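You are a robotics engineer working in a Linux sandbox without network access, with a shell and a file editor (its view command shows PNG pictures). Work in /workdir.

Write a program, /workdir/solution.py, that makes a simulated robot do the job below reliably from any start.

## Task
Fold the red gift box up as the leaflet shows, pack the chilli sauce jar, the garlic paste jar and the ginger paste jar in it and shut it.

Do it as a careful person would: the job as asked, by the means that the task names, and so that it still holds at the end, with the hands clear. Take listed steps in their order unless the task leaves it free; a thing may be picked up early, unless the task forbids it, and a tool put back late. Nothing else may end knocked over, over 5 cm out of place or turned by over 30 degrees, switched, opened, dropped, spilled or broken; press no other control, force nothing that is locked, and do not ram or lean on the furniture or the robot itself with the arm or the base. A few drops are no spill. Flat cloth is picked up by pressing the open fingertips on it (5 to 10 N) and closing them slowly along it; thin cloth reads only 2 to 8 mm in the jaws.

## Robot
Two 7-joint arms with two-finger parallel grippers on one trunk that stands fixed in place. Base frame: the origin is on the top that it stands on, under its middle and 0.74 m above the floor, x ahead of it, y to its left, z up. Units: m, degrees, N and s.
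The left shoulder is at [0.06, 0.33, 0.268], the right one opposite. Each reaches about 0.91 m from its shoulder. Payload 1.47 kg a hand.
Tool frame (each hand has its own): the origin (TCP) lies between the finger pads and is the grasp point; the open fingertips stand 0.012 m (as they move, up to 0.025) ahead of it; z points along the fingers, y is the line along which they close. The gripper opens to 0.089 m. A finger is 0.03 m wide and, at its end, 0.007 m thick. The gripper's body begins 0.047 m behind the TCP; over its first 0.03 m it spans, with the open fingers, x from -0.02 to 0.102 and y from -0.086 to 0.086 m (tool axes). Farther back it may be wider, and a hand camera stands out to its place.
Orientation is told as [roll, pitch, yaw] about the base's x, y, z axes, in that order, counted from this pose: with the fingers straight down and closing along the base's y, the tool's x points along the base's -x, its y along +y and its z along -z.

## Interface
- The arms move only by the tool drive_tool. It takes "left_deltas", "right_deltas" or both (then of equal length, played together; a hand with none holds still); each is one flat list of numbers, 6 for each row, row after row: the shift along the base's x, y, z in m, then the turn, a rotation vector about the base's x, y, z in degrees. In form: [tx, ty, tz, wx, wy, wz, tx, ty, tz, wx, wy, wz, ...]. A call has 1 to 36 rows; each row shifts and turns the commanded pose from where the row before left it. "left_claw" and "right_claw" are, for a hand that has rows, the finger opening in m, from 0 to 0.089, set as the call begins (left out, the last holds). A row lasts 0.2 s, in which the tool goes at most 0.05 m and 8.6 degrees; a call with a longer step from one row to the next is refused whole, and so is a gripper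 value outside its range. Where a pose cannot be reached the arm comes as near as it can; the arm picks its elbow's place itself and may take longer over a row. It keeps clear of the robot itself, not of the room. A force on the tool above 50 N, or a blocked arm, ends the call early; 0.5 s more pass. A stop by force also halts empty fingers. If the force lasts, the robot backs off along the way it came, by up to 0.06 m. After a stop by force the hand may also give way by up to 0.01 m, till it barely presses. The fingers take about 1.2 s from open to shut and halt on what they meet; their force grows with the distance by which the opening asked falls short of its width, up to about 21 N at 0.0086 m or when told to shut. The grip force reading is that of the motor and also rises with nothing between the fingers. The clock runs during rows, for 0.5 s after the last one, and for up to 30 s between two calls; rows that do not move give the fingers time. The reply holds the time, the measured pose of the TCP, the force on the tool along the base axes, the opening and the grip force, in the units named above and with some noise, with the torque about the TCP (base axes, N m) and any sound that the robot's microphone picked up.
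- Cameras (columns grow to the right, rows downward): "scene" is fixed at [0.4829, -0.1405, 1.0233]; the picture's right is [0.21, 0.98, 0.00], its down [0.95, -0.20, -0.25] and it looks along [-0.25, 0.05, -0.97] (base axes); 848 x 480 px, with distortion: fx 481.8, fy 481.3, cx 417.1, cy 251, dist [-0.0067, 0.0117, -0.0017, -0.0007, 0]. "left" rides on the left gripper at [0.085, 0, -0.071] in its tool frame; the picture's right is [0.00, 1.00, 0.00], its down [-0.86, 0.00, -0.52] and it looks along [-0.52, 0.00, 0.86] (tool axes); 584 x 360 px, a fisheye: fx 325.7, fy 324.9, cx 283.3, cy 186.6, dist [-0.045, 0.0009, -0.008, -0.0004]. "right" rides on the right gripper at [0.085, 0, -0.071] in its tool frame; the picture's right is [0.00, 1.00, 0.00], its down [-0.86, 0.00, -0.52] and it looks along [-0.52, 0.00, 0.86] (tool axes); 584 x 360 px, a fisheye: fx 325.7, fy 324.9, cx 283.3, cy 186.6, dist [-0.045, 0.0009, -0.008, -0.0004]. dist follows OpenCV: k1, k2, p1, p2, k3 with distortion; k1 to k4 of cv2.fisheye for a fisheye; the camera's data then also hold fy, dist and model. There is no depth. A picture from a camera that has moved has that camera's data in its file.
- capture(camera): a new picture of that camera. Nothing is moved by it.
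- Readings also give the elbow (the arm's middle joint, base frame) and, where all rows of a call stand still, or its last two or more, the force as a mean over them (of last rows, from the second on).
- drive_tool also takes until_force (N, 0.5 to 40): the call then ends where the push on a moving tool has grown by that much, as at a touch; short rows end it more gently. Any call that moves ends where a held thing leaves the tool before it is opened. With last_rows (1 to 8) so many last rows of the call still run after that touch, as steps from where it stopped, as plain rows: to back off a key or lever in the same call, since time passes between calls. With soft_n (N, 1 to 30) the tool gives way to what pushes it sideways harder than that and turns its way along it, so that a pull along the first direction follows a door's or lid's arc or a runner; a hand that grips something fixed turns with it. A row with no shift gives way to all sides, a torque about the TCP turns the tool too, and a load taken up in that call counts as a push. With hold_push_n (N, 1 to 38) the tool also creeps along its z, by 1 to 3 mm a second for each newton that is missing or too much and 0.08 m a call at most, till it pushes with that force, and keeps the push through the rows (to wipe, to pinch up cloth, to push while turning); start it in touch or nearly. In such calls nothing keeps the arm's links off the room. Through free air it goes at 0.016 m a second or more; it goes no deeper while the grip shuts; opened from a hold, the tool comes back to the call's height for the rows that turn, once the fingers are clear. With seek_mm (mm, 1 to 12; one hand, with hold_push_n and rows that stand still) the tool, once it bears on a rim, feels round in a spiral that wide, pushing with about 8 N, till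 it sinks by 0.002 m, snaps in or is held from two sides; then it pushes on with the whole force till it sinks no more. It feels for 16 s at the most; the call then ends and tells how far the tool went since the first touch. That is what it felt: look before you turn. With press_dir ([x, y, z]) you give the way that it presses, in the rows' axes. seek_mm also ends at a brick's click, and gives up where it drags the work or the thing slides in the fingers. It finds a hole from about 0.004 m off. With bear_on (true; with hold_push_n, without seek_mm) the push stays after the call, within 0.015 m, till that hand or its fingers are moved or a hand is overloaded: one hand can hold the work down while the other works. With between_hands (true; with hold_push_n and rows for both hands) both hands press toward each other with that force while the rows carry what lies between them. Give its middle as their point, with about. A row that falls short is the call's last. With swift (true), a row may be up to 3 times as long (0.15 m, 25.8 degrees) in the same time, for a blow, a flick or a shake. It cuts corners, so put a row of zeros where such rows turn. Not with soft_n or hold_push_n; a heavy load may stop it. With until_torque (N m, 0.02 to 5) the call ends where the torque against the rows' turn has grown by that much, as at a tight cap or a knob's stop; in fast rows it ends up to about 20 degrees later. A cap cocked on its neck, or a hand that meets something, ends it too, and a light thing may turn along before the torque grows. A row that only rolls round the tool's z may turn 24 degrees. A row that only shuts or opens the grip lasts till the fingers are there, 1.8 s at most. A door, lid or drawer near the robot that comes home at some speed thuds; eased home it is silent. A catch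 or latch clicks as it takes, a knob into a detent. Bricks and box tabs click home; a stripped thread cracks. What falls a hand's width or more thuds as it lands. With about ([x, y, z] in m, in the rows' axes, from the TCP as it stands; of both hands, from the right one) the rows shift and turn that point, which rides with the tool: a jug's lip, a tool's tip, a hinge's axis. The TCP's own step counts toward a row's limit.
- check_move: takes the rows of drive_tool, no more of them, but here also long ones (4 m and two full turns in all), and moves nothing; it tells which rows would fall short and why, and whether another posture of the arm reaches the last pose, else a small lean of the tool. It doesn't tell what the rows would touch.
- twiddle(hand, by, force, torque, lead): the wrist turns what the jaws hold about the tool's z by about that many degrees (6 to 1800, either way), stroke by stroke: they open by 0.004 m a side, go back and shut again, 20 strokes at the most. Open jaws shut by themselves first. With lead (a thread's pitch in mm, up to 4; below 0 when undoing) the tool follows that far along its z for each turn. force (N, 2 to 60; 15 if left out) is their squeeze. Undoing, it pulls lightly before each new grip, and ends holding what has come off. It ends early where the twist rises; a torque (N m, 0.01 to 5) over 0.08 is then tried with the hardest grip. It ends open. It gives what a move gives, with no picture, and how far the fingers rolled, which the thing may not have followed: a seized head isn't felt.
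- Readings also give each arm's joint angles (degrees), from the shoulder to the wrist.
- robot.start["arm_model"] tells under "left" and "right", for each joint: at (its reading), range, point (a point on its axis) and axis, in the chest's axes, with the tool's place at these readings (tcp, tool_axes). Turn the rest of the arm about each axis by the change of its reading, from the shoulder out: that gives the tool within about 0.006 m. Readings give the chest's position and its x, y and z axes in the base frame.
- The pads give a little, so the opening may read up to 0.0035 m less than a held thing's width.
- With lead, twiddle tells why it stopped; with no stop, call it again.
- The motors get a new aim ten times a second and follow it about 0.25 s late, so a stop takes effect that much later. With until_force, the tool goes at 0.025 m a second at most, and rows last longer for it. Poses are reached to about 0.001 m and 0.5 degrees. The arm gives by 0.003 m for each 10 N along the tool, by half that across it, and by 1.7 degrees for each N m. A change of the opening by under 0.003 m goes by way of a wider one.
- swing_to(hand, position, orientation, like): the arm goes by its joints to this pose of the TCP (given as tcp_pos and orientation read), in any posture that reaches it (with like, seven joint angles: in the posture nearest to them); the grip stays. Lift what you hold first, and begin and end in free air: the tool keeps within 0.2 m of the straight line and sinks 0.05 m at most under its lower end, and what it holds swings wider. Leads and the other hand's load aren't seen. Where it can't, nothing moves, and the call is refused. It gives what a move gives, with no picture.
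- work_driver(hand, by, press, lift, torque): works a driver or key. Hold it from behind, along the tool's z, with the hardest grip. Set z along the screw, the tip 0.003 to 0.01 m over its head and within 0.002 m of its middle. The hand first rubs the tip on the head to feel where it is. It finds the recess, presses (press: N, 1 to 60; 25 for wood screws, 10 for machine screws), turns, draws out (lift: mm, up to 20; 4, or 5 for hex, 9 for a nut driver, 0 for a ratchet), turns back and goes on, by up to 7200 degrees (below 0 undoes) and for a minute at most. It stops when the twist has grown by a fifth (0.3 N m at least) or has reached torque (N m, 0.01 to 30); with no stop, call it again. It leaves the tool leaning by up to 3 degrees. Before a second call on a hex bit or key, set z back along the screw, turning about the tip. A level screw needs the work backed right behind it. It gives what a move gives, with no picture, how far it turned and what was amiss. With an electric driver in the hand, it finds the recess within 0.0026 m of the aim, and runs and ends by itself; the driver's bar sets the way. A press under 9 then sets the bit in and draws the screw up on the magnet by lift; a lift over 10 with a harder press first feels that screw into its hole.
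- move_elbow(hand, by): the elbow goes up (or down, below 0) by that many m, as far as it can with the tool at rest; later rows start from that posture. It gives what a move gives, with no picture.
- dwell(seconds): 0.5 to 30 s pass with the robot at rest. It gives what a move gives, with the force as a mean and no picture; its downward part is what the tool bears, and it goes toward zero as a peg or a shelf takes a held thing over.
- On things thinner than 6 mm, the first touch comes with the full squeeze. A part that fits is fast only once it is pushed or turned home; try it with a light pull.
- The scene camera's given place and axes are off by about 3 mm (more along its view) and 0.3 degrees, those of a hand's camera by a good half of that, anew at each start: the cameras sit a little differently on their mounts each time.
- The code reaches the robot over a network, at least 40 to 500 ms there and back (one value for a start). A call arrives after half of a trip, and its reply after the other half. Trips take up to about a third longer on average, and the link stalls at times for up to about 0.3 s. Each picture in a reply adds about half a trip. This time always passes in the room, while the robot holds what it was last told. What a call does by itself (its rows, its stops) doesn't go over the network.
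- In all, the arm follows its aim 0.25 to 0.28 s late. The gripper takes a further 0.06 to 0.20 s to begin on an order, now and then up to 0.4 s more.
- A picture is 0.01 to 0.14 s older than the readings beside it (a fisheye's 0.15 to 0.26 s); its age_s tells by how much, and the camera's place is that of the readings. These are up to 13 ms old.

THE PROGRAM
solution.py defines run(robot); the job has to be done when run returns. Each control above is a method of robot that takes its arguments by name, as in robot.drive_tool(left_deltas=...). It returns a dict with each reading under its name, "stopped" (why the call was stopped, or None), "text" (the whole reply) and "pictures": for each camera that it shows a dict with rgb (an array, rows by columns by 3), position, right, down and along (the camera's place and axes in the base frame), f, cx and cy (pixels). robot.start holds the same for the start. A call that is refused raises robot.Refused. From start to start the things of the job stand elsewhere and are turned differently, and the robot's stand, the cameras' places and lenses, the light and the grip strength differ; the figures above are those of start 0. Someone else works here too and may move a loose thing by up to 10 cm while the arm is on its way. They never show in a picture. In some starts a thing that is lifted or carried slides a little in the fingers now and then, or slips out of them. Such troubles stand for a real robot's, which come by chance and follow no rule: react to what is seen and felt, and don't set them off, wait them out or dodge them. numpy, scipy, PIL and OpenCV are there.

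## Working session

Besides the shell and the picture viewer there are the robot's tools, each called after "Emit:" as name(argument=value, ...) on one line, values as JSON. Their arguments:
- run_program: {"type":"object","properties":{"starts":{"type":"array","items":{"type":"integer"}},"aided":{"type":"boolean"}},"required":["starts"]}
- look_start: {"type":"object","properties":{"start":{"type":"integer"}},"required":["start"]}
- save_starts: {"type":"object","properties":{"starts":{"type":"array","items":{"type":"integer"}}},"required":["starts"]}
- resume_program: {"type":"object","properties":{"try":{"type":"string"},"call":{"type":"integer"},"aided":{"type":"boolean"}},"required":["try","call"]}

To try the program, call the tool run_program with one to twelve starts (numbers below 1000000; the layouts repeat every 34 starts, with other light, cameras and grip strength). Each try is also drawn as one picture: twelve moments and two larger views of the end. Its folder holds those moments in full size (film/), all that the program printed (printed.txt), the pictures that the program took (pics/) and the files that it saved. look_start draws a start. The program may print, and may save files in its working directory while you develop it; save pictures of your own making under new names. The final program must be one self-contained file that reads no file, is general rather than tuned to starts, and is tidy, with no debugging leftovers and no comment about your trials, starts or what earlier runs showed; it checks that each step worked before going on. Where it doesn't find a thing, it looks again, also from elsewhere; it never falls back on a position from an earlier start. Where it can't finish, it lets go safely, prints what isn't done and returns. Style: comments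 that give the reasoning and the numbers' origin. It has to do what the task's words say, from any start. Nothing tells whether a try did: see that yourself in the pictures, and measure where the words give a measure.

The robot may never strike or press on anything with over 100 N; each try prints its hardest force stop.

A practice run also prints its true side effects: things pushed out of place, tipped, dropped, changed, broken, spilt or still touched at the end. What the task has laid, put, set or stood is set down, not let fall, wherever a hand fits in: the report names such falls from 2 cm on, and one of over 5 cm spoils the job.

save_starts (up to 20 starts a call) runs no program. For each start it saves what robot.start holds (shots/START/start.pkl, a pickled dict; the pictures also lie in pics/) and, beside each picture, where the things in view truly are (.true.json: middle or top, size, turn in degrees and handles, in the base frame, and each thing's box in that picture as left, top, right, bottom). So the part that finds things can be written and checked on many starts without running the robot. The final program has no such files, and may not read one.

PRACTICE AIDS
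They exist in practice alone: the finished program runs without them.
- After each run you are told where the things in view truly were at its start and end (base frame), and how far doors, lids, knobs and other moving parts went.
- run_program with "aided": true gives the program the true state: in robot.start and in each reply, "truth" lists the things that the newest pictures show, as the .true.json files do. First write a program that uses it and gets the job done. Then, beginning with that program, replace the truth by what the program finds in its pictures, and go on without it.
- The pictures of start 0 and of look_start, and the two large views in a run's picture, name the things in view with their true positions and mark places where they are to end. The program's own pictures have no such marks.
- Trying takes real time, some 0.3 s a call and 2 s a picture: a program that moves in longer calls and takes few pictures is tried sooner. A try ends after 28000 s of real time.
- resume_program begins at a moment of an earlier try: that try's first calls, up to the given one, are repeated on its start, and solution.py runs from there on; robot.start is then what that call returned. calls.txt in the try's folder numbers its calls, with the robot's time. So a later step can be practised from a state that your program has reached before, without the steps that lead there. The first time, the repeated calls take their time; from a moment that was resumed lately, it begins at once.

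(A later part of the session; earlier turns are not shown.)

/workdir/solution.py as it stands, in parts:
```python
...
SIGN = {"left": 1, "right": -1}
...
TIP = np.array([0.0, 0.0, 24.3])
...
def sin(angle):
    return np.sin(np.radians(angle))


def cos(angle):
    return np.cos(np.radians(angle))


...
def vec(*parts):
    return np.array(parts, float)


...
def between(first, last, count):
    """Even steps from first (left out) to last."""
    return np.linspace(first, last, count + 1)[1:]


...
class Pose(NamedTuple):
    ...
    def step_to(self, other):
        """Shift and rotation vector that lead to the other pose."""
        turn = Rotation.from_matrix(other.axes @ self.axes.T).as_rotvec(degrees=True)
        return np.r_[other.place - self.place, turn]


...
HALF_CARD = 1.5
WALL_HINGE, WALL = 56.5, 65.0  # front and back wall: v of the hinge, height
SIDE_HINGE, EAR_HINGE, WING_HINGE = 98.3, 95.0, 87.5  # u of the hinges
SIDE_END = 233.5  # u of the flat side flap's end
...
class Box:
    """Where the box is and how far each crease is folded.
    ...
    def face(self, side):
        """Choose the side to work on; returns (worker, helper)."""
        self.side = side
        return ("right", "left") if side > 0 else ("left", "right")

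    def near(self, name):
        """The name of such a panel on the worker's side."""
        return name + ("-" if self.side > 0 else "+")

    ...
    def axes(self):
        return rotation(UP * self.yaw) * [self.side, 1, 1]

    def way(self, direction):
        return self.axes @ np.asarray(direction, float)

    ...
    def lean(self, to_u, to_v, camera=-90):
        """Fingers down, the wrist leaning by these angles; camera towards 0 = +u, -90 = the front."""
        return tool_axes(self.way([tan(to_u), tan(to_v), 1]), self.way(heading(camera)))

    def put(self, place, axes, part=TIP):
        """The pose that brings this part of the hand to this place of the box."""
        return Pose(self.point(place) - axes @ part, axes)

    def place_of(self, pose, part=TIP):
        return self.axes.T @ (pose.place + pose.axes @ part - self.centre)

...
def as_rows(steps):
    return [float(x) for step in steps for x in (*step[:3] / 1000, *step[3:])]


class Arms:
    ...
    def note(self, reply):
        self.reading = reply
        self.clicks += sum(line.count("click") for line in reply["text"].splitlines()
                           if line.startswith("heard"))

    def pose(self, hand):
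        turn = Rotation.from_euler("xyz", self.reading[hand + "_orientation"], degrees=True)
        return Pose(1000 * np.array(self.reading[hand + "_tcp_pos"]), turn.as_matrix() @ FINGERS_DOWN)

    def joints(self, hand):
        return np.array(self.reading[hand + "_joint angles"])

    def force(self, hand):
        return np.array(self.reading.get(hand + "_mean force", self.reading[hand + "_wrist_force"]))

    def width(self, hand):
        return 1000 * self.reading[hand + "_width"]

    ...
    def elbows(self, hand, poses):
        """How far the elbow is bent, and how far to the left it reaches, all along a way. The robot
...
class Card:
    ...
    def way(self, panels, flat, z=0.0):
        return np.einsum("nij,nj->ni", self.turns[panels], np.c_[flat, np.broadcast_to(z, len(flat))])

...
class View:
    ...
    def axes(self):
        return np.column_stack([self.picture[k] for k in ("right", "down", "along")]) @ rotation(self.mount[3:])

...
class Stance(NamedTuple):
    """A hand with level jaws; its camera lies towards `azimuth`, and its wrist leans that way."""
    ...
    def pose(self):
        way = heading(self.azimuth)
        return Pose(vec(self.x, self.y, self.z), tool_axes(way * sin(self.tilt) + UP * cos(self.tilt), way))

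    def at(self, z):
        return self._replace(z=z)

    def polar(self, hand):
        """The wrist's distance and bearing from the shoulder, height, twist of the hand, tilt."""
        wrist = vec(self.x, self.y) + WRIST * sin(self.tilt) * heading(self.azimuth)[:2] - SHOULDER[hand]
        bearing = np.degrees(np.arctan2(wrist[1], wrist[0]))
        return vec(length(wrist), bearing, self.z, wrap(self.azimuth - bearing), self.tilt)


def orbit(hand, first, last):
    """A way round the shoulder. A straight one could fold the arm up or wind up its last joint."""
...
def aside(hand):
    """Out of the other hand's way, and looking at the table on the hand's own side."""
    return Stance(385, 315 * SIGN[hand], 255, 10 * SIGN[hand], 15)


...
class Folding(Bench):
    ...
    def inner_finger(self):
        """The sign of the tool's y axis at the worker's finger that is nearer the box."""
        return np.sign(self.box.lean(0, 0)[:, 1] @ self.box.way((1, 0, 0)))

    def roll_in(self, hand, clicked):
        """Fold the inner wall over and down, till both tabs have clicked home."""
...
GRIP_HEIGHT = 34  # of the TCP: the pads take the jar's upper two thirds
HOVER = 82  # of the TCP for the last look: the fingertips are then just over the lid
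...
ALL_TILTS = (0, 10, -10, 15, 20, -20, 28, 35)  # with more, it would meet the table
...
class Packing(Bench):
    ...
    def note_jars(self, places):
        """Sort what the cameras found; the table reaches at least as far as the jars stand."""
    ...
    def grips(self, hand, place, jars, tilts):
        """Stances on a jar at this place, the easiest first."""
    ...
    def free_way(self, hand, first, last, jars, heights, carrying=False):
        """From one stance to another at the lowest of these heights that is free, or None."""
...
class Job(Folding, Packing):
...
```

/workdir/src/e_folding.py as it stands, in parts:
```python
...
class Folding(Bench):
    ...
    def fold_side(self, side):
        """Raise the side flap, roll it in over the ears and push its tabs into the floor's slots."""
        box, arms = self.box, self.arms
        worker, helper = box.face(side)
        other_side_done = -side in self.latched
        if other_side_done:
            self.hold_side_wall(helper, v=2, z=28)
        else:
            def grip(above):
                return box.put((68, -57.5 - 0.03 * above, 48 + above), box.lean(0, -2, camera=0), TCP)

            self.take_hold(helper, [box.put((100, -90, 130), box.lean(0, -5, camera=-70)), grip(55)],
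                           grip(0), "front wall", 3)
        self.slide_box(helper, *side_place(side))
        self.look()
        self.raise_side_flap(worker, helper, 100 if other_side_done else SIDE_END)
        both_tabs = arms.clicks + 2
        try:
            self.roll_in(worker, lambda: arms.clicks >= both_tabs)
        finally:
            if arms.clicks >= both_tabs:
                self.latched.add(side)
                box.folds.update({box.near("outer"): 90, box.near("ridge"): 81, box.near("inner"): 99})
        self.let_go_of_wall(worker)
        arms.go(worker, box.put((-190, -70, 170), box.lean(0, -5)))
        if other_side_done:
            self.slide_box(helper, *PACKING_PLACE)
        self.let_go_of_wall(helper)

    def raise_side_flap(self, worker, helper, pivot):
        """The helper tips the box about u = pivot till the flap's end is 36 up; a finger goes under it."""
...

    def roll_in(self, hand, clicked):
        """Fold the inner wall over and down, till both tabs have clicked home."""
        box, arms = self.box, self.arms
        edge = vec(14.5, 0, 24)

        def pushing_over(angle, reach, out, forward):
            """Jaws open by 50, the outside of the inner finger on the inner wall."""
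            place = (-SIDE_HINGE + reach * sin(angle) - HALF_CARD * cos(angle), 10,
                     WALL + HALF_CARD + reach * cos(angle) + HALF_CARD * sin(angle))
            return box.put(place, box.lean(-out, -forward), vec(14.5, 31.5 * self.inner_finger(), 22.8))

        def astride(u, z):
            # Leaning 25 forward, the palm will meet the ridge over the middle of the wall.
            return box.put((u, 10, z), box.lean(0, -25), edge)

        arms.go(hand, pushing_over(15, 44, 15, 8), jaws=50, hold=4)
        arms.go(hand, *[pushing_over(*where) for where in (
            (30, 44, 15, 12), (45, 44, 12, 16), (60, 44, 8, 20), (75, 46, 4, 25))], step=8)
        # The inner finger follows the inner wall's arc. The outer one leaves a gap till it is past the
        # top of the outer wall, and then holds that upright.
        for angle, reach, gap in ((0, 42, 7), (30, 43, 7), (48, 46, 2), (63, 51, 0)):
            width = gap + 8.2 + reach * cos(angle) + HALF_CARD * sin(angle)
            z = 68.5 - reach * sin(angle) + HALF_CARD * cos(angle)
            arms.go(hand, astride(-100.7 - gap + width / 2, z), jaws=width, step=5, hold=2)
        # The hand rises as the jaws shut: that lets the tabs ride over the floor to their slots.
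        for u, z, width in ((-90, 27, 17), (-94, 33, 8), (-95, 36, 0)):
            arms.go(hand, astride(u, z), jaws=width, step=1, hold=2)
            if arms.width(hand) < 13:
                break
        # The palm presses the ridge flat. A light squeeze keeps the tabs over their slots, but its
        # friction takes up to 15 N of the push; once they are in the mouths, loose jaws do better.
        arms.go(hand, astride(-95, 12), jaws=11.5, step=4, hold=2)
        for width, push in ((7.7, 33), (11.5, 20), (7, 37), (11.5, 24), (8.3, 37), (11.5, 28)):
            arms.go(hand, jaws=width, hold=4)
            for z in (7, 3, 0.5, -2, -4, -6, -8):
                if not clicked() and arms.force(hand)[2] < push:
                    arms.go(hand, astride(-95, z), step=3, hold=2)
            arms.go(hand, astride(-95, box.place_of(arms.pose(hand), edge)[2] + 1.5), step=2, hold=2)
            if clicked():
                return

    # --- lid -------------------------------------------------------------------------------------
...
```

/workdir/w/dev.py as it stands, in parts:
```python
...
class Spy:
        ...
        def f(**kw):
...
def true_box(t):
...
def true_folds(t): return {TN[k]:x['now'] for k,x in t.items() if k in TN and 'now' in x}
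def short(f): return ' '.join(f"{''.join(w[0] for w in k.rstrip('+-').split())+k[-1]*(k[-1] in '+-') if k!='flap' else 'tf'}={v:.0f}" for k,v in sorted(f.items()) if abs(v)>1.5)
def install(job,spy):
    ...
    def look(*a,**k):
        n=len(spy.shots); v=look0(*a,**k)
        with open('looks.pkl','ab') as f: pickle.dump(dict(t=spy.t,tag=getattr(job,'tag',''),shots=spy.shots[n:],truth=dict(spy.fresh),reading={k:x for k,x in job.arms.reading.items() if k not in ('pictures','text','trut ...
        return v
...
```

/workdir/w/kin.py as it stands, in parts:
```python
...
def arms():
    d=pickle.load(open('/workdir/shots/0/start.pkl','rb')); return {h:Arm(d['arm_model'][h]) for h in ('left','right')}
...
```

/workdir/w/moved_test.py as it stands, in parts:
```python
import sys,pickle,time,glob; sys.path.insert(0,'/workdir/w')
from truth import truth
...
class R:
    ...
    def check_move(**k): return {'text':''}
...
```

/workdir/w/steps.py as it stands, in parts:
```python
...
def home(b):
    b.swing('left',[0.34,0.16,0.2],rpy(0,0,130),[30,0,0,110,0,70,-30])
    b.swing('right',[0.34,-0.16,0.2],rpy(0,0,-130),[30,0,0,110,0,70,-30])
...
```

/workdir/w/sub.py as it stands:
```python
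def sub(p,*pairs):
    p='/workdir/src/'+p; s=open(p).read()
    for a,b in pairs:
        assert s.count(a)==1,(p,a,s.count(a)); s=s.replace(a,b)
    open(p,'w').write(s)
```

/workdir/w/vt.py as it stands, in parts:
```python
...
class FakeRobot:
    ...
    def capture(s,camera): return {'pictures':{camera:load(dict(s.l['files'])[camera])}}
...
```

```bash
cd /workdir && cat w/h_latch.py | head -40; cat > w/x_side.py <<'E'

def run(robot):
    spy=Spy(robot); job=spy.job=Job(spy); arms=job.arms
    job.box=box=Box((0,0),0); box.face(1); box.yaw=102
    def truth():
        spy.capture(camera='scene'); spy.capture(camera='left'); return spy.fresh
    t=truth(); tb=true_box(t); print('true',tb,short(true_folds(t)))
    inner_face=vec(0,6.5*job.inner_finger(),TIP[2]); a=91
    pl=(-SIDE_HINGE-112*cos(a)-HALF_CARD*sin(a),-3,HALF_CARD+112*sin(a)-HALF_CARD*cos(a))
    P=arms.pose('right')
    want=box.put(pl,box.lean(-10,-5),inner_face); d=want.step_to(P); box.yaw+=d[5]
    want=box.put(pl,box.lean(-10,-5),inner_face); d=want.step_to(P); box.centre[:2]+=d[:2]; print('est',box.centre,box.yaw,d.round(1))
    print('helper',box.place_of(arms.pose('left')).round(1),arms.force('left'),arms.width('left'))
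    go0=arms.go
    def go(hand,*a,**k):
        r=go0(hand,*a,**k); t=truth(); f=true_folds(t); tb=true_box(t) or (box.centre,box.yaw)
        print(box.place_of(arms.pose(hand),vec(14.5,0,24)).round(1),'w%.1f'%arms.width(hand),'F',(box.axes.T@arms.force(hand)).round(),'FL',(box.axes.T@arms.force('left')).round(),' '.join(f'{k[:2]}{f[k]:.0f}' for k in ('outer-','ridge-','inner-','back ear-','front ear-','back','front') if k in f),(box.axes.T@(tb[0]-box.centre)).round(1)[:2],round(tb[1]-box.yaw,1),arms.clicks)
        n[0]+=1
        if n[0]>22: raise SystemExit
        return r
    arms.go=go; n=[0]
    try: job.roll_in('right',lambda:arms.clicks>=2)
    except SystemExit: pass
E
cat src/*.py w/dev.py w/x_side.py > solution.py
```

```text
def HOOK(job,spy):
    import os
    arms,box=job.arms,job.box; arms.aim={h:arms.pose(h) for h in SIGN}
    side=-1 if arms.width('right')<6 else 1
    hand,helper=box.face(side); e=box.near('')
    def see(tag):
        job.eyes.look(['scene']); t=spy.truth; f=true_folds(t)
        o,r,i=f['outer'+e],f['ridge'+e],f['inner'+e]
        u=98.3+65.1*cos(o)+6.6*cos(o+r)+67.5*cos(o+r+i); z=1.5+65.1*sin(o)+6.6*sin(o+r)+67.5*sin(o+r+i)
        p=box.place_of(arms.pose(hand),edge)
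        print(f"{tag}: hand u{p[0]:.1f} z{p[2]:.1f} w{arms.width(hand):.1f} g{arms.reading[hand+'_grip_force']:.0f} F{np.round(box.axes.T@arms.force(hand)).astype(int)} o{o:.1f} r{r:.1f} i{i:.1f} tab u{u:.1f} z{z:.1f} fresh{int('ridge'+e in true_folds(spy.fresh))} bz{t['red gift box']['centre'][2]*1000:.1f} clicks{arms.clicks}")
    edge=vec(14.5,0,24)
    job.eyes.look(); box.centre,box.yaw=true_box(spy.truth); print(box.centre,box.yaw,short(true_folds(spy.truth)))
    def astride(u,z): return box.put((u,10,z),box.lean(0,-25),edge)
    see('start')
    arms.go(hand,astride(-95,12),jaws=11.5,step=4,hold=2); see('down')
    arms.go(hand,jaws=7.7,hold=4); see('light')
    for z in (7,3,1,-1,-3,-5):
        arms.go(hand,astride(-95,z),step=3,hold=2); see(f'z{z}')
        if arms.clicks>=2 or arms.force(hand)[2]>28: break
    arms.go(hand,jaws=11.5,hold=4); see('loose')
    arms.go(hand,astride(-95,box.place_of(arms.pose(hand),edge)[2]+0.5),step=2,hold=2); see('unload')
    raise SystemExit
```

Emit:
resume_program(try="071_start108", call=419, aided=true)

```text
start 108: the program ran to its end; ended at 837 s after 71 calls; force stops 0; side effects: gift right side is still touched; gift right inner is still touched; gift left side is still touched; gift left roll is still touched; gift left inner is still touched; picture: runs/072_start108/film.png
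truly, at the start (base frame, m): red gift box middle [0.284, -0.133, 0.002], turned 108.0 degrees; chilli sauce jar middle [0.285, 0.204, 0.02], turned 124.0 degrees; red gift box inside top [0.28, -0.134, 0.003], turned 108.0 degrees; garlic paste jar middle [0.127, 0.213, 0.02], turned 170.0 degrees; ginger paste jar middle [0.308, -0.416, 0.02], turned -93.0 degrees; red gift box left inner wall middle [0.345, -0.325, 0.002], turned to 0.0 degrees (shut 90.0, open 0.0); red gift box right front ear middle [0.331, 0.008, 0.002], turned to -0.0 degrees (shut 90.0, open 0.0); red gift box left wall top middle [0.335, -0.292, 0.002], turned to 0.0 degrees (shut 90.0, open 0.0); red gift box left front ear middle [0.404, -0.221, 0.002], turned to -0.0 degrees (shut 90.0, open 0.0); red gift box left outer wall middle [0.324, -0.258, 0.002], turned to -0.0 degrees (shut 90.0, open 0.0); red gift box front wall middle [0.369, -0.106, 0.002], turned to 0.0 degrees (shut 90.0, open 0.0); red gift box right wall top middle [0.234, 0.026, 0.002], turned to 0.0 degrees (shut 90.0, open 0.0); red gift box right inner wall middle [0.223, 0.06, 0.002], turned to 0.0 degrees (shut 90.0, open 0.0); red gift box right outer wall middle [0.245, -0.008, 0.002], turned to -0.0 degrees (shut 90.0, open 0.0); red gift box left back ear middle [0.237, -0.274, 0.002], turned to 0.0 degrees (shut 90.0, open 0.0); red gift box right back ear middle [0.164, -0.045, 0.002], turned to 0.0 degrees (shut 90.0, open 0.0)
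truly, at the end (base frame, m): red gift box middle [0.247, 0.02, 0.002], turned 102.0 degrees; garlic paste jar middle [0.269, 0.345, 0.02], turned -151.0 degrees; ginger paste jar middle [0.308, -0.416, 0.02], turned -93.0 degrees; red gift box left inner wall middle [0.265, -0.069, 0.037], turned to 109.7 degrees (shut 90.0, open 0.0); red gift box left outer wall middle [0.267, -0.076, 0.034], turned to 89.9 degrees (shut 90.0, open 0.0); red gift box right inner wall middle [0.229, 0.11, 0.036], turned to 99.8 degrees (shut 90.0, open 0.0); red gift box right outer wall middle [0.227, 0.117, 0.034], turned to 89.9 degrees (shut 90.0, open 0.0); red gift box right wall top middle [0.228, 0.113, 0.067], turned to 80.6 degrees (shut 90.0, open 0.0); red gift box right front ear middle [0.26, 0.12, 0.033], turned to 89.5 degrees (shut 90.0, open 0.0); red gift box left wall top middle [0.266, -0.073, 0.068], turned to 69.2 degrees (shut 90.0, open 0.0); red gift box left lid wing middle [0.203, -0.102, 0.121], turned to 1.2 degrees (shut 90.0, open 0.0); red gift box back wall middle [0.188, 0.008, 0.034], turned to 84.2 degrees (shut 90.0, open 0.0); red gift box front wall middle [0.303, 0.032, 0.034], turned to 88.2 degrees (shut 90.0, open 0.0); red gift box right lid wing middle [0.158, 0.116, 0.121], turned to 0.2 degrees (shut 90.0, open 0.0); red gift box lid middle [0.18, 0.007, 0.121], turned to 0.5 degrees (shut 90.0, open 0.0); red gift box tuck flap middle [0.173, 0.005, 0.204], turned to -0.0 degrees (shut 90.0, open 0.0)
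truly, parts that move: red gift box left inner wall turns from 90 (shut) to 0 (open) degrees: 0 at the start, 0 to 110.4 on the way, 109.7 at the end; red gift box right front ear turns from 90 (shut) to 0 (open) degrees: -0 at the start, -26.9 to 169.8 on the way, 89.5 at the end; red gift box left wall top turns from 90 (shut) to 0 (open) degrees: 0 at the start, 0 to 90.5 on the way, 69.2 at the end; red gift box left front ear turns from 90 (shut) to 0 (open) degrees: -0 at the start, -26.9 to 172 on the way, 89.5 at the end; red gift box left outer wall turns from 90 (shut) to 0 (open) degrees: -0 at the start, -0 to 90.4 on the way, 89.9 at the end; red gift box front wall turns from 90 (shut) to 0 (open) degrees: 0 at the start, -4.4 to 146.4 on the way, 88.2 at the end; red gift box right wall top turns from 90 (shut) to 0 (open) degrees: 0 at the start, -0.4 to 87.7 on the way, 80.6 at the end; red gift box right inner wall turns from 90 (shut) to 0 (open) degrees: 0 at the start, 0 to 109.3 on the way, 99.8 at the end
.6  2.9 29.6] [-0.04  0.51  6.08] 9.700000000000001
[-119.1   10.7  100.1] w49.1 F [-1.  0.  0.] FL [ 0. -0.  6.] ou90 ri10 in8 ba90 fr90 fr88 [-3.   0.3] 0.5 0
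[-87.5  11.8  75.7] w50.0 F [-1. -0.  2.] FL [1. 2. 8.] ou90 ri63 in12 ba90 fr90 [-3.   0.4] 0.5 0
[-79.8  11.   70.5] w56.9 F [-1. -0.  1.] FL [ 1. -0.  6.] ou90 ri76 in10 ba90 fr90 [-3.   0.4] 0.5 0
[-82.1   9.6  49. ] w53.0 F [-0.  1.  2.] FL [ 0. -0.  6.] ou88 ri90 in25 ba90 fr90 ba84 [-3.1  0.2] 0.5 0
[-83.2  10.6  36.1] w42.5 F [ 1. -1.  2.] FL [-0.  0.  5.] ou89 ri90 in43 ba90 fr90 ba84 [-3.   0.7] 0.5 0
[-86.5   9.   24.4] w32.9 F [-0. -0.  2.] FL [ 0. -0.  6.] ou90 ri90 in60 ba93 fr90 ba84 [-3.   0.7] 0.5 0
[-91.7   9.9  26.5] w21.2 F [-1.  1. -0.] FL [3. 0. 7.] ou89 ri87 in78 ba89 fr89 ba84 [-2.2  1.1] 0.3 0
[-96.1  10.2  33. ] w13.9 F [ 1. -0. -2.] FL [1. 1. 7.] ou90 ri71 in104 ba90 fr90 fr88 [-4.   1.3] 0.3 0
[-97.5  10.2  34.4] w10.1 F [-2. -1. -4.] FL [2. 1. 7.] ou90 ri70 in110 ba90 fr90 fr88 [-4.   1.3] 0.3 0
[-94.9   8.1  17. ] w14.6 F [-4. -0.  9.] FL [ 2. -0.  7.] ou90 ri70 in105 ba90 fr90 ba84 [-2.3  0.8] 0.3 0
[-96.1   8.7  16.3] w11.7 F [-4. -1.  6.] FL [ 2. -0.  6.] ou90 ri69 in109 ba90 fr90 fr88 [-2.   0.9] 0.3 0
[-95.8   8.3  12.1] w11.3 F [-5. -0. 11.] FL [ 3. -0.  7.] ou90 ri69 in109 ba90 fr90 fr88 [-1.8  0.9] 0.3 0
[-96.    7.7  10.8] w11.3 F [-5.  3. 19.] FL [3. 0. 6.] ou90 ri69 in109 ba90 fr90 fr88 [-1.8  0.9] 0.3 0
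[-96.1   7.2  10.2] w11.3 F [-6.  6. 24.] FL [ 3. -0.  6.] ou90 ri69 in109 ba90 fr90 fr88 [-1.8  0.9] 0.3 0
[-96.1   6.7   9.8] w11.3 F [-5.  7. 27.] FL [ 3. -1.  4.] ou90 ri69 in109 ba90 fr90 fr88 [-1.8  0.9] 0.3 0
[-96.    5.6   9.4] w11.3 F [-8. 11. 34.] FL [ 3. -1.  4.] ou90 ri69 in109 ba90 fr90 fr88 [-1.8  0.9] 0.3 0
[-96.4   7.5  12.5] w10.7 F [-1. -1. -0.] FL [ 3. -1.  5.] ou90 ri69 in109 ba90 fr90 fr88 [-2.1  2. ] 0.2 0
[-96.9   8.6  12. ] w11.6 F [-1.  0.  0.] FL [ 1. -0.  4.] ou90 ri69 in109 ba90 fr90 ba84 [-2.5  0.6] 0.4 0
[-96.5   7.6  11.1] w11.6 F [-2.  2.  7.] FL [ 2. -1.  4.] ou90 ri70 in109 ba90 fr90 ba84 [-2.3  0.6] 0.5 0
[-96.5   6.7  10.3] w11.6 F [-2.  2. 15.] FL [ 2. -1.  4.] ou90 ri70 in109 ba90 fr90 ba84 [-2.   0.5] 0.5 0
[-96.3   5.9   9.5] w12.0 F [-4.  5. 21.] FL [ 2. -1.  4.] ou90 ri70 in108 ba90 fr90 ba84 [-2.   0.5] 0.5 0
[-96.4  10.7  11.9] w11.5 F [-2. -0.  1.] FL [2. 1. 4.] ou90 ri70 in109 ba90 fr90 ba84 [-2.3  1.9] 0.2 0
[-97.   10.8  11.9] w10.1 F [-2. -0.  1.] FL [2. 1. 3.] ou90 ri69 in110 ba90 fr90 ba84 [-2.3  1.9] 0.2 0
```

```bash
cd /workdir
cat > w/ed.py <<'E'
import sys; sys.path.insert(0,'/workdir/w')
from sub import sub
sub('e_folding.py',
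('''        arms.go(hand, astride(-95, 12), jaws=11.5, step=4, hold=2)
        for width, push in ((7.7, 33), (11.5, 20), (7, 37), (11.5, 24), (8.3, 37), (11.5, 28)):
            arms.go(hand, jaws=width, hold=4)
            for z in (7, 3, 0.5, -2, -4, -6, -8):
                if not clicked() and arms.force(hand)[2] < push:
                    arms.go(hand, astride(-95, z), step=3, hold=2)
            arms.go(hand, astride(-95, box.place_of(arms.pose(hand), edge)[2] + 1.5), step=2, hold=2)
            if clicked():
                return
''','''        u = eased(-95)
        arms.go(hand, astride(u, 12), jaws=11.5, step=4, hold=2)
        for width, push in ((7.7, 33), (11.5, 20), (7, 37), (11.5, 24), (8.3, 37), (11.5, 28)):
            arms.go(hand, jaws=width, hold=4)
            for z in (7, 3, 0.5, -2, -4, -6, -8):
                if not clicked() and arms.force(hand)[2] < push:
                    u = eased(u)
                    arms.go(hand, astride(u, z), step=3, hold=2)
            arms.go(hand, astride(u, box.place_of(arms.pose(hand), edge)[2] + 1.5), step=2, hold=2)
            if clicked():
                return
'''),
('''        arms.go(hand, pushing_over(15, 44, 15, 8), jaws=50, hold=4)
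''','''        def eased(u):
            """It is the inner finger that has to bear, with about 2 N; the two arms give 0.5 mm to a newton."""
            return np.clip(u + 0.3 * (arms.force(hand) @ box.way((1, 0, 0)) - 2), -101, -91)

        arms.go(hand, pushing_over(15, 44, 15, 8), jaws=50, hold=4)
'''))
E
python3 w/ed.py; sed -i 's/if n\[0\]>22/if n[0]>26/; s/        print(box.place_of(arms.pose(hand),vec(14.5/        n[0]>6 and print(box.place_of(arms.pose(hand),vec(14.5/' w/x_side.py; sed -i "s/' '.join(f'{k\[:2\]}{f\[k\]:.0f}' for k in ('outer-','ridge-','inner-','back ear-','front ear-','back','front') if k in f)/' '.join(f'{k[:2]}{f[k]:.1f}' for k in ('outer-','ridge-','inner-') if k in f)/" w/x_side.py; cat src/*.py w/dev.py w/x_side.py > solution.py
```

```text
(no output)
```

Emit:
resume_program(try="071_start108", call=419, aided=true)

```text
start 108: the program ran to its end; ended at 809 s after 41 calls; force stops 0; side effects: gift right side is still touched; gift right inner is still touched; gift left side is still touched; gift left roll is still touched; gift left inner is still touched; picture: runs/073_start108/film.png
truly, at the start (base frame, m): red gift box middle [0.284, -0.133, 0.002], turned 108.0 degrees; chilli sauce jar middle [0.285, 0.204, 0.02], turned 124.0 degrees; red gift box inside top [0.28, -0.134, 0.003], turned 108.0 degrees; garlic paste jar middle [0.127, 0.213, 0.02], turned 170.0 degrees; ginger paste jar middle [0.308, -0.416, 0.02], turned -93.0 degrees; red gift box left inner wall middle [0.345, -0.325, 0.002], turned to 0.0 degrees (shut 90.0, open 0.0); red gift box right front ear middle [0.331, 0.008, 0.002], turned to -0.0 degrees (shut 90.0, open 0.0); red gift box left wall top middle [0.335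, -0.292, 0.002], turned to 0.0 degrees (shut 90.0, open 0.0); red gift box left front ear middle [0.404, -0.221, 0.002], turned to -0.0 degrees (shut 90.0, open 0.0); red gift box left outer wall middle [0.324, -0.258, 0.002], turned to -0.0 degrees (shut 90.0, open 0.0); red gift box front wall middle [0.369, -0.106, 0.002], turned to 0.0 degrees (shut 90.0, open 0.0); red gift box right wall top middle [0.234, 0.026, 0.002], turned to 0.0 degrees (shut 90.0, open 0.0); red gift box right inner wall middle [0.223, 0.06, 0.002], turned to 0.0 degrees (shut 90.0, open 0.0); red gift box right outer wall middle [0.245, -0.008, 0.002], turned to -0.0 degrees (shut 90.0, open 0.0); red gift box left back ear middle [0.237, -0.274, 0.002], turned to 0.0 degrees (shut 90.0, open 0.0); red gift box right back ear middle [0.164, -0.045, 0.002], turned to 0.0 degrees (shut 90.0, open 0.0)
truly, at the end (base frame, m): red gift box middle [0.247, 0.019, 0.003], turned 101.0 degrees; garlic paste jar middle [0.269, 0.345, 0.02], turned -151.0 degrees; ginger paste jar middle [0.308, -0.416, 0.02], turned -93.0 degrees; red gift box left inner wall middle [0.265, -0.071, 0.038], turned to 100.2 degrees (shut 90.0, open 0.0); red gift box left outer wall middle [0.266, -0.077, 0.036], turned to 89.7 degrees (shut 90.0, open 0.0); red gift box right inner wall middle [0.229, 0.109, 0.036], turned to 99.8 degrees (shut 90.0, open 0.0); red gift box right outer wall middle [0.227, 0.116, 0.034], turned to 90.0 degrees (shut 90.0, open 0.0); red gift box right wall top middle [0.228, 0.113, 0.067], turned to 80.6 degrees (shut 90.0, open 0.0); red gift box right front ear middle [0.26, 0.119, 0.033], turned to 89.6 degrees (shut 90.0, open 0.0); red gift box left wall top middle [0.266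, -0.074, 0.069], turned to 80.1 degrees (shut 90.0, open 0.0); red gift box left front ear middle [0.298, -0.067, 0.036], turned to 89.5 degrees (shut 90.0, open 0.0); red gift box left lid wing middle [0.202, -0.102, 0.123], turned to 1.3 degrees (shut 90.0, open 0.0); red gift box front wall middle [0.303, 0.031, 0.035], turned to 88.2 degrees (shut 90.0, open 0.0); red gift box back wall middle [0.188, 0.007, 0.035], turned to 84.1 degrees (shut 90.0, open 0.0); red gift box right lid wing middle [0.158, 0.116, 0.121], turned to 0.3 degrees (shut 90.0, open 0.0); red gift box lid middle [0.18, 0.007, 0.122], turned to 0.5 degrees (shut 90.0, open 0.0)
truly, parts that move: red gift box left inner wall turns from 90 (shut) to 0 (open) degrees: 0 at the start, 0 to 110.3 on the way, 100.2 at the end; red gift box right front ear turns from 90 (shut) to 0 (open) degrees: -0 at the start, -0 to 90 on the way, 89.6 at the end; red gift box left wall top turns from 90 (shut) to 0 (open) degrees: 0 at the start, 0 to 90.7 on the way, 80.1 at the end; red gift box left front ear turns from 90 (shut) to 0 (open) degrees: -0 at the start, -0 to 90.5 on the way, 89.5 at the end; red gift box left outer wall turns from 90 (shut) to 0 (open) degrees: -0 at the start, -0 to 90.4 on the way, 89.7 at the end; red gift box front wall turns from 90 (shut) to 0 (open) degrees: 0 at the start, 0 to 88.2 on the way, 88.2 at the end; red gift box right wall top turns from 90 (shut) to 0 (open) degrees: 0 at the start, 0 to 80.7 on the way, 80.6 at the end; red gift box right inner wall turns from 90 (shut) to 0 (open) degrees: 0 at the start, 0 to 100.3 on the way, 99.8 at the end
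true (array([248.68644737,  20.05018836,   0.        ]), 102.05416063712137) be+=90 be-=90 f=88 fe+=90 fe-=90 i+=100 i-=5 o+=90 o-=90 r+=80 r-=6
est [248.42556436  23.04180061   0.        ] 101.53759007482581 [ 2.484e+02  2.300e+01 -3.000e-01  1.000e-01 -2.000e-01 -0.000e+00]
helper [92.6  2.9 29.6] [-0.04  0.51  6.08] 9.700000000000001
[-96.3  10.6  32.9] w13.8 F [ 0. -1. -2.] FL [1. 0. 7.] ou89.5 ri71.5 in102.6 [-3.9  1.6] 0.1 0
[-97.6  10.4  34.6] w9.7 F [-2. -1. -6.] FL [2. 1. 8.] ou89.9 ri69.7 in110.3 [-3.9  1.6] 0.1 0
[-95.8   8.7  16.7] w14.2 F [-2.  1.  9.] FL [1. 0. 7.] ou89.7 ri70.4 in104.6 [-2.5  1.1] 0.2 0
[-96.7   8.6  16.1] w10.4 F [-3.  1.  6.] FL [2. 0. 7.] ou90.2 ri68.9 in109.8 [-2.3  1. ] 0.2 0
[-97.5   8.2  11. ] w9.6 F [-1. -1.  8.] FL [2. 1. 7.] ou89.8 ri80.1 in100.2 [-2.   0.9] 0.3 2
[-98.5   9.9  12.9] w9.6 F [ 2. -1. -1.] FL [-1.  1.  4.] ou89.7 ri80.1 in100.2 [-3.6  2.6] -0.2 2
```

```bash
cd /workdir && cat > w/ed.py <<'E'
import sys; sys.path.insert(0,'/workdir/w')
from sub import sub
sub('e_folding.py',
('''        self.raise_side_flap(worker, helper, 100 if other_side_done else SIDE_END)
        both_tabs = arms.clicks + 2
''','''        if box.folds[box.near("inner")] > 30:
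            self.take_up_curled_flap(worker)
        else:
            self.raise_side_flap(worker, helper, 100 if other_side_done else SIDE_END)
            self.push_inner_wall_over(worker)
        both_tabs = arms.clicks + 2
'''),
('''            if arms.clicks >= both_tabs:
                self.latched.add(side)
                box.folds.update({box.near("outer"): 90, box.near("ridge"): 81, box.near("inner"): 99})
''','''            if arms.clicks >= both_tabs:
                self.latched.add(side)
            folds = (90, 81, 99) if side in self.latched else (47, 47, 58)  # else it springs back
            box.folds.update(zip(map(box.near, ("outer", "ridge", "inner")), folds))
'''),
('''    def roll_in(self, hand, clicked):
        """Fold the inner wall over and down, till both tabs have clicked home."""
        box, arms = self.box, self.arms
        edge = vec(14.5, 0, 24)

        def pushing_over(angle, reach, out, forward):
            """Jaws open by 50, the outside of the inner finger on the inner wall."""
            place = (-SIDE_HINGE + reach * sin(angle) - HALF_CARD * cos(angle), 10,
                     WALL + HALF_CARD + reach * cos(angle) + HALF_CARD * sin(angle))
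            return box.put(place, box.lean(-out, -forward), vec(14.5, 31.5 * self.inner_finger(), 22.8))

''','''    def push_inner_wall_over(self, hand):
        """With the jaws open by 50, the outside of the inner finger pushes the upright flap's top inward."""
        def pushing(angle, reach, out, forward):
            place = (-SIDE_HINGE + reach * sin(angle) - HALF_CARD * cos(angle), 10,
                     WALL + HALF_CARD + reach * cos(angle) + HALF_CARD * sin(angle))
            return self.box.put(place, self.box.lean(-out, -forward), vec(14.5, 31.5 * self.inner_finger(), 22.8))

        self.arms.go(hand, pushing(15, 44, 15, 8), jaws=50, hold=4)
        self.arms.go(hand, *[pushing(*where) for where in (
            (30, 44, 15, 12), (45, 44, 12, 16), (60, 44, 8, 20), (75, 46, 4, 25))], step=8)

    def take_up_curled_flap(self, hand):
        """A flap whose tabs did not take stands half open, its inner wall pointing in. The outer finger
        pushes it upright; the hand leans out, so that the inner finger stays above the inner wall."""
        def pushing(u, z, width):
            pad = vec(14.5, -width / 2 * self.inner_finger(), np.interp(width, [50, 89], [22.8, 12]))
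            return self.box.put((u, 10, z), self.box.lean(-17, -25), pad)

        self.arms.go(hand, pushing(-180, 150, 89), pushing(-160, 60, 89), jaws=89)
        self.arms.go(hand, *[pushing(u, z, 89) for u, z in ((-150, 42), (-122, 46), (-103, 53))], step=8, hold=2)
        self.arms.go(hand, pushing(-103, 50, 60), jaws=60, step=2, hold=4)

    def roll_in(self, hand, clicked):
        """Fold the inner wall down, till both tabs have clicked home."""
        box, arms = self.box, self.arms
        edge = vec(14.5, 0, 24)

'''),
('''        arms.go(hand, pushing_over(15, 44, 15, 8), jaws=50, hold=4)
        arms.go(hand, *[pushing_over(*where) for where in (
            (30, 44, 15, 12), (45, 44, 12, 16), (60, 44, 8, 20), (75, 46, 4, 25))], step=8)
''',''),
('''        for angle, reach, gap in ((0, 42, 7), (30, 43, 7), (48, 46, 2), (63, 51, 0)):
''','''        arc = ((0, 42, 7), (30, 43, 7), (48, 46, 2), (63, 51, 0))
        for angle, reach, gap in arc[box.folds[box.near("inner")] > 30:]:
'''))
E
python3 w/ed.py; cat > w/x_side2.py <<'E'

USE_TRUTH=True
def run(robot):
    spy=Spy(robot); job=spy.job=Job(spy); arms=job.arms; install(job,spy)
    job.box=box=Box((250,20),102); job.latched={-1}; job.look(); print(short(true_folds(spy.truth)))
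    go0=arms.go
    def go(hand,*a,**k):
        r=go0(hand,*a,**k)
        if hand=='right':
            spy.capture(camera='scene'); f=true_folds(spy.fresh)
            print(box.place_of(arms.pose(hand),vec(14.5,0,24)).round(),'w%.1f'%arms.width(hand),'F',(box.axes.T@arms.force(hand)).round(),' '.join(f'{k[:2]}{f[k]:.0f}' for k in ('outer-','ridge-','inner-') if k in f),arms.clicks)
        return r
    arms.go=go
    try: job.fold_side(1)
    except Trouble as e: print(e)
    print(job.latched)
E
cat src/*.py w/dev.py w/x_side2.py > solution.py
```

```text
(no output)
```

Emit:
resume_program(try="071_start108", call=480, aided=true)

```text
start 108: the program ran to its end; ended at 958 s after 60 calls; force stops 0; side effects: none; picture: runs/074_start108/film.png
truly, at the start (base frame, m): red gift box middle [0.284, -0.133, 0.002], turned 108.0 degrees; chilli sauce jar middle [0.285, 0.204, 0.02], turned 124.0 degrees; red gift box inside top [0.28, -0.134, 0.003], turned 108.0 degrees; garlic paste jar middle [0.127, 0.213, 0.02], turned 170.0 degrees; ginger paste jar middle [0.308, -0.416, 0.02], turned -93.0 degrees; red gift box left inner wall middle [0.345, -0.325, 0.002], turned to 0.0 degrees (shut 90.0, open 0.0); red gift box right front ear middle [0.331, 0.008, 0.002], turned to -0.0 degrees (shut 90.0, open 0.0); red gift box left wall top middle [0.335, -0.292, 0.002], turned to 0.0 degrees (shut 90.0, open 0.0); red gift box left front ear middle [0.404, -0.221, 0.002], turned to -0.0 degrees (shut 90.0, open 0.0); red gift box left outer wall middle [0.324, -0.258, 0.002], turned to -0.0 degrees (shut 90.0, open 0.0); red gift box front wall middle [0.369, -0.106, 0.002], turned to 0.0 degrees (shut 90.0, open 0.0); red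 gift box right wall top middle [0.234, 0.026, 0.002], turned to 0.0 degrees (shut 90.0, open 0.0); red gift box right inner wall middle [0.223, 0.06, 0.002], turned to 0.0 degrees (shut 90.0, open 0.0); red gift box right outer wall middle [0.245, -0.008, 0.002], turned to -0.0 degrees (shut 90.0, open 0.0); red gift box left back ear middle [0.237, -0.274, 0.002], turned to 0.0 degrees (shut 90.0, open 0.0); red gift box right back ear middle [0.164, -0.045, 0.002], turned to 0.0 degrees (shut 90.0, open 0.0)
truly, at the end (base frame, m): red gift box middle [0.254, 0.0, 0.002], turned 90.0 degrees; red gift box inside top [0.25, 0.0, 0.003], turned 90.0 degrees; garlic paste jar middle [0.269, 0.345, 0.02], turned -151.0 degrees; ginger paste jar middle [0.308, -0.416, 0.02], turned -93.0 degrees; red gift box right wall top middle [0.254, 0.095, 0.067], turned to 79.4 degrees (shut 90.0, open 0.0); red gift box right front ear middle [0.286, 0.095, 0.034], turned to 89.5 degrees (shut 90.0, open 0.0); red gift box right inner wall middle [0.254, 0.091, 0.036], turned to 99.8 degrees (shut 90.0, open 0.0); red gift box right outer wall middle [0.254, 0.099, 0.034], turned to 89.6 degrees (shut 90.0, open 0.0); red gift box right back ear middle [0.219, 0.095, 0.035], turned to 89.5 degrees (shut 90.0, open 0.0); red gift box front wall middle [0.312, 0.0, 0.034], turned to 88.0 degrees (shut 90.0, open 0.0); red gift box right lid wing middle [0.186, 0.111, 0.121], turned to 0.2 degrees (shut 90.0, open 0.0); red gift box lid middle [0.186, 0.0, 0.121], turned to 0.4 degrees (shut 90.0, open 0.0); red gift box left wall top middle [0.254, -0.095, 0.067], turned to 80.7 degrees (shut 90.0, open 0.0); red gift box back wall middle [0.194, 0.0, 0.034], turned to 84.1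 degrees (shut 90.0, open 0.0); red gift box left front ear middle [0.287, -0.095, 0.034], turned to 89.5 degrees (shut 90.0, open 0.0); red gift box left lid wing middle [0.186, -0.111, 0.121], turned to 1.1 degrees (shut 90.0, open 0.0)
truly, parts that move: red gift box left inner wall turns from 90 (shut) to 0 (open) degrees: 0 at the start, 0 to 109.6 on the way, 98.6 at the end; red gift box right front ear turns from 90 (shut) to 0 (open) degrees: -0 at the start, -0 to 90 on the way, 89.5 at the end; red gift box left wall top turns from 90 (shut) to 0 (open) degrees: 0 at the start, 0 to 91.1 on the way, 80.7 at the end; red gift box left front ear turns from 90 (shut) to 0 (open) degrees: -0 at the start, -0 to 90.5 on the way, 89.5 at the end; red gift box left outer wall turns from 90 (shut) to 0 (open) degrees: -0 at the start, -0 to 90.4 on the way, 89.6 at the end; red gift box front wall turns from 90 (shut) to 0 (open) degrees: 0 at the start, 0 to 88.2 on the way, 88 at the end; red gift box right wall top turns from 90 (shut) to 0 (open) degrees: 0 at the start, 0 to 80.4 on the way, 79.4 at the end; red gift box right inner wall turns from 90 (shut) to 0 (open) degrees: 0 at the start, 0 to 100.8 on the way, 99.8 at the end
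f=88 fe-=90 i+=100 i-=107 o+=90 o-=90 r+=80 r-=70
[-113.   15.   61.] w88.8 F [-0. -1.  1.] ou90 ri70 in107 0
[-55.  15.  54.] w88.8 F [-0. -0. -0.] ou88 ri53 in70 0
[-72.  11.  55.] w60.0 F [-1.  0. -0.] ou86 ri52 in65 0
[-80.  10.  48.] w53.5 F [-1.  0. -0.] ou84 ri54 in67 0
[-81.  10.  36.] w43.0 F [-0.  0.  1.] ou87 ri61 in76 0
[-83.  11.  25.] w32.8 F [-1.  0.  1.] ou89 ri69 in83 0
[-89.  11.  26.] w18.1 F [-3.  0. -0.] ou90 ri73 in96 0
[-93.  11.  32.] w10.8 F [-3. -1. -3.] ou90 ri70 in108 0
[-93.   8.  16.] w14.9 F [ 1. -0. 11.] ou90 ri71 in103 0
[-94.   8.  15.] w10.8 F [-2. -1.  9.] ou90 ri69 in109 0
[-94.   8.  12.] w10.8 F [-1. -0. 12.] ou90 ri69 in109 0
[-94.   7.  11.] w10.8 F [ 3.  3. 17.] ou90 ri69 in109 0
[-94.   7.  10.] w10.8 F [ 0.  5. 24.] ou90 ri70 in109 0
[-94.   6.  10.] w10.8 F [ 0.  8. 31.] ou90 ri70 in109 0
[-94.   5.   9.] w10.8 F [-0.  9. 34.] ou90 ri70 in109 0
[-96.   9.  11.] w9.7 F [ 2. -1.  0.] ou90 ri71 in109 0
[-97.  10.  11.] w11.8 F [ 2. -1.  1.] ou90 ri77 in102 0
[-97.   9.  10.] w11.8 F [2. 2. 9.] ou90 ri81 in99 2
[-98.  10.  11.] w12.2 F [ 3. -1. -1.] ou90 ri81 in99 2
[-98.  10.  11.] w36.5 F [ 1. -0. -0.] ou90 ri81 in99 2
[-98. -25.  88.] w36.5 F [-1. -0. -1.] ou90 ri81 in99 2
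[-191.  -82.  170.] w36.5 F [-0. -0.  0.] ri81 2
{1, -1}
```

```bash
cd /workdir
cat > w/x_jar.py <<'E'

def run(robot):
    spy=Spy(robot); job=spy.job=Job(spy); arms=job.arms
    job.box=Box((191,81),96); job.left_wall=729; job.note_jars([vec(-5,228),vec(272,345),vec(269,-345)]); jar=job.jars[0]; others=job.jars[1:]
    print(arms.joints('left'))
    def chk(hand,poses):
        steps=[a.step_to(b) for a,b in zip([arms.aim[hand]]+poses,poses)]
        return robot.check_move(**{hand+'_deltas':as_rows(steps)})['text'].replace('hand would fall short','')[:95]
    for hand in SIGN:
        G=job.grips(hand,jar,others,ALL_TILTS); print(hand,len(G))
        for g in G[:14]:
            w=job.free_way(hand,aside(hand),g.at(HOVER),job.jars,(130,200,275))
            if not w: print(g.azimuth,g.tilt,'no way'); continue
            P=[s.pose for s in w]; E=np.array(list(arms.elbows(hand,P+[g.pose])))
            fine=P+[g.at(z).pose for z in between(HOVER,GRIP_HEIGHT,8)]
            print(g.azimuth,g.tilt,'r%.0f'%g.polar(hand)[0],len(w),'z',w[-2].z,'bend%.0f y%.0f'%tuple(E.max(0)),'|',chk(hand,P+[g.pose])[:40],'|',chk(hand,fine))
E
cat src/*.py w/dev.py w/x_jar.py > solution.py
```

```text
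(no output)
```

Emit:
resume_program(try="071_start121", call=66)

```text
start 121: the program ran to its end; ended at 142 s after 20 calls; force stops 0; side effects: none; picture: runs/075_start121/film.png
truly, at the start (base frame, m): red gift box middle [0.191, 0.081, 0.002], turned 96.0 degrees; chilli sauce jar middle [-0.005, 0.228, 0.021], turned 168.0 degrees; red gift box inside top [0.187, 0.08, 0.003], turned 96.0 degrees; garlic paste jar middle [0.187, 0.428, 0.02], turned 148.0 degrees; ginger paste jar middle [0.064, -0.205, 0.02], turned -26.0 degrees; red gift box left front ear middle [0.29, -0.03, 0.002], turned to 0.0 degrees (shut 90.0, open 0.0); red gift box front wall middle [0.279, 0.089, 0.002], turned to -0.0 degrees (shut 90.0, open 0.0); red gift box right front ear middle [0.266, 0.209, 0.002], turned to -0.0 degrees (shut 90.0, open 0.0); red gift box left outer wall middle [0.204, -0.05, 0.002], turned to 0.0 degrees (shut 90.0, open 0.0); red gift box left wall top middle [0.207, -0.085, 0.002], turned to -0.0 degrees (shut 90.0, open 0.0); red gift box left inner wall middle [0.211, -0.121, 0.002], turned to -0.0 degrees (shut 90.0, open 0.0); red gift box right inner wall middle [0.171, 0.282, 0.002], turned to -0.0 degrees (shut 90.0, open 0.0); red gift box right wall top middle [0.174, 0.247, 0.002], turned to -0.0 degrees (shut 90.0, open 0.0); red gift box right outer wall middle [0.178, 0.211, 0.002], turned to 0.0 degrees (shut 90.0, open 0.0)
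truly, at the end (base frame, m): red gift box middle [0.191, 0.081, 0.002], turned 96.0 degrees; chilli sauce jar middle [-0.005, 0.228, 0.021], turned 168.0 degrees; red gift box inside top [0.187, 0.08, 0.003], turned 96.0 degrees; garlic paste jar middle [0.273, 0.345, 0.02], turned 103.0 degrees; ginger paste jar middle [0.269, -0.345, 0.02], turned -101.0 degrees; red gift box right front ear middle [0.266, 0.209, 0.002], turned to -0.0 degrees (shut 90.0, open 0.0); red gift box right inner wall middle [0.171, 0.282, 0.002], turned to -0.0 degrees (shut 90.0, open 0.0); red gift box right wall top middle [0.174, 0.247, 0.002], turned to -0.0 degrees (shut 90.0, open 0.0); red gift box right outer wall middle [0.178, 0.211, 0.002], turned to 0.0 degrees (shut 90.0, open 0.0); red gift box front wall middle [0.279, 0.089, 0.002], turned to -0.0 degrees (shut 90.0, open 0.0); red gift box left inner wall middle [0.211, -0.121, 0.002], turned to -0.0 degrees (shut 90.0, open 0.0); red gift box left wall top middle [0.207, -0.085, 0.002], turned to -0.0 degrees (shut 90.0, open 0.0); red gift box left front ear middle [0.29, -0.03, 0.002], turned to 0.0 degrees (shut 90.0, open 0.0); red gift box right back ear middle [0.092, 0.191, 0.002], turned to 0.0 degrees (shut 90.0, open 0.0); red gift box left outer wall middle [0.204, -0.05, 0.002], turned to 0.0 degrees (shut 90.0, open 0.0)
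truly, parts that move: red gift box left front ear turns from 90 (shut) to 0 (open) degrees: 0 at the start, 0 to 0 on the way, 0 at the end; red gift box front wall turns from 90 (shut) to 0 (open) degrees: -0 at the start, -0 to -0 on the way, -0 at the end; red gift box right front ear turns from 90 (shut) to 0 (open) degrees: -0 at the start, -0 to -0 on the way, -0 at the end; red gift box left outer wall turns from 90 (shut) to 0 (open) degrees: 0 at the start, 0 to 0 on the way, 0 at the end; red gift box left wall top turns from 90 (shut) to 0 (open) degrees: -0 at the start, -0 to -0 on the way, -0 at the end; red gift box left inner wall turns from 90 (shut) to 0 (open) degrees: -0 at the start, -0 to -0 on the way, -0 at the end; red gift box right inner wall turns from 90 (shut) to 0 (open) degrees: -0 at the start, -0 to -0 on the way, -0 at the end; red gift box right wall top turns from 90 (shut) to 0 (open) degrees: -0 at the start, -0 to -0 on the way, -0 at the end
[-10.8 -16.9  10.3 127.6   5.2  83.8   7.5]
left 5
240 28 no way
255 28 no way
270 28 no way
285 28 r217 8 z 130.0 bend174 y583 | every row is in reach | every row is in reach
300 35 r225 7 z 130.0 bend173 y548 | left : row 6, 7, 8 (row 6: the arm would | left : row 6, 7, 8, 9, 10, 11, 12, 13, 14, 15 (row 6: the arm would meet the robot's body; shor
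right 17
105 -10 no way
15 -10 no way
105 -20 r478 8 z 275.0 bend128 y-88 | right : row 7, 8, 9 (row 7: the arm woul | right : row 7, 8, 9, 10, 11, 12, 13, 14, 15, 16 (row 7: the arm would meet the other arm; short
225 0 no way
240 0 no way
15 -20 no way
240 10 r528 8 z 130.0 bend128 y-65 | right : row 6, 7, 8, 9 (row 6: the arm w | right : row 6, 7, 8, 9, 10, 11, 12, 13, 14, 15, 16 (row 6: the arm would meet the other arm; sh
240 15 r512 8 z 130.0 bend128 y-68 | right : row 6, 7, 8, 9 (row 6: the arm w | right : row 6, 7, 8, 9, 10, 11, 12, 13, 14, 15, 16 (row 6: the arm would meet the other arm; sh
255 0 no way
255 10 r522 8 z 130.0 bend128 y-70 | right : row 7, 8, 9 (row 7: the arm woul | right : row 7, 8, 9, 10, 11, 12, 13, 14, 15, 16 (row 7: the arm would meet the other arm; short
240 20 r497 8 z 130.0 bend128 y-70 | right : row 7, 8, 9 (row 7: the arm woul | right : row 7, 8, 9, 10, 11, 12, 13, 14, 15, 16 (row 7: the arm would meet the other arm; short
255 15 r503 8 z 130.0 bend128 y-75 | right : row 7, 8, 9 (row 7: the arm woul | right : row 7, 8, 9, 10, 11, 12, 13, 14, 15, 16 (row 7: the arm would meet the other arm; short
240 28 r474 8 z 130.0 bend129 y-71 | right : row 7, 8, 9 (row 7: the arm woul | right : row 7, 8, 9, 10, 11, 12, 13, 14, 15, 16 (row 7: the arm would meet the other arm; short
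255 20 r484 8 z 130.0 bend128 y-80 | right : row 7, 8, 9 (row 7: the arm woul | right : row 7, 8, 9, 10, 11, 12, 13, 14, 15, 16 (row 7: the arm would meet the other arm; short
```

```bash
cd /workdir && cat > w/x_jar.py <<'E'

def run(robot):
    spy=Spy(robot); job=spy.job=Job(spy); arms=job.arms
    def show(tag):
        o=arms.reading; print(tag,arms.pose('left').place.round(),o['left_joint angles'],np.round(1000*np.array(o['left_elbow'])),[l[50:130] for l in o['text'].splitlines() if 'reach' in l])
    show('start'); print(arms.reading['left_orientation']); P0=arms.pose('left')
    def chk(hand,poses):
        steps=[a.step_to(b) for a,b in zip([arms.pose(hand)]+poses,poses)]
        return robot.check_move(**{hand+'_deltas':as_rows(steps)})['text'].replace('hand would fall short','')[:120]
    def down(): 
        P=arms.pose('left'); return [Pose(vec(-5,228,z),P0.axes) for z in between(P.place[2],34,10)]
    print(chk('left',down()))
    for by in (0.03,0.03,0.03):
        arms.note(robot.move_elbow(hand='left',by=by)); show('elbow'); print(arms.reading['text'].splitlines()[-1][:150]); print(chk('left',down()))
    D=down(); arms.note(robot.drive_tool(left_deltas=as_rows([a.step_to(b) for a,b in zip([arms.pose('left')]+D,D)]),until_force=6)); show('down')
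    arms.aim['left']=arms.pose('left')
    arms.go('left',Stance(30,200,140,285,28).pose,*[s.pose for s in orbit('left',Stance(30,200,140,285,28),aside('left'))]); show('aside')
    job.box=Box((191,81),96); job.left_wall=729; job.note_jars([vec(-5,228),vec(272,345),vec(269,-345)]); jar=job.jars[0]; others=job.jars[1:]
    for idle in (Stance(540,340,300,10,15),Stance(480,480,300,20,15)):
        arms.go('left',idle.pose); show('idle'); hand='right'
        for g in job.grips(hand,jar,others,ALL_TILTS):
            w=job.free_way(hand,aside(hand),g.at(HOVER),job.jars,(130,200,275))
            if w: print(g.azimuth,g.tilt,chk(hand,[s.pose for s in w]+[g.at(z).pose for z in between(HOVER,GRIP_HEIGHT,3)])[8:75])
E
cat src/*.py w/dev.py w/x_jar.py > solution.py
```

```text
(no output)
```

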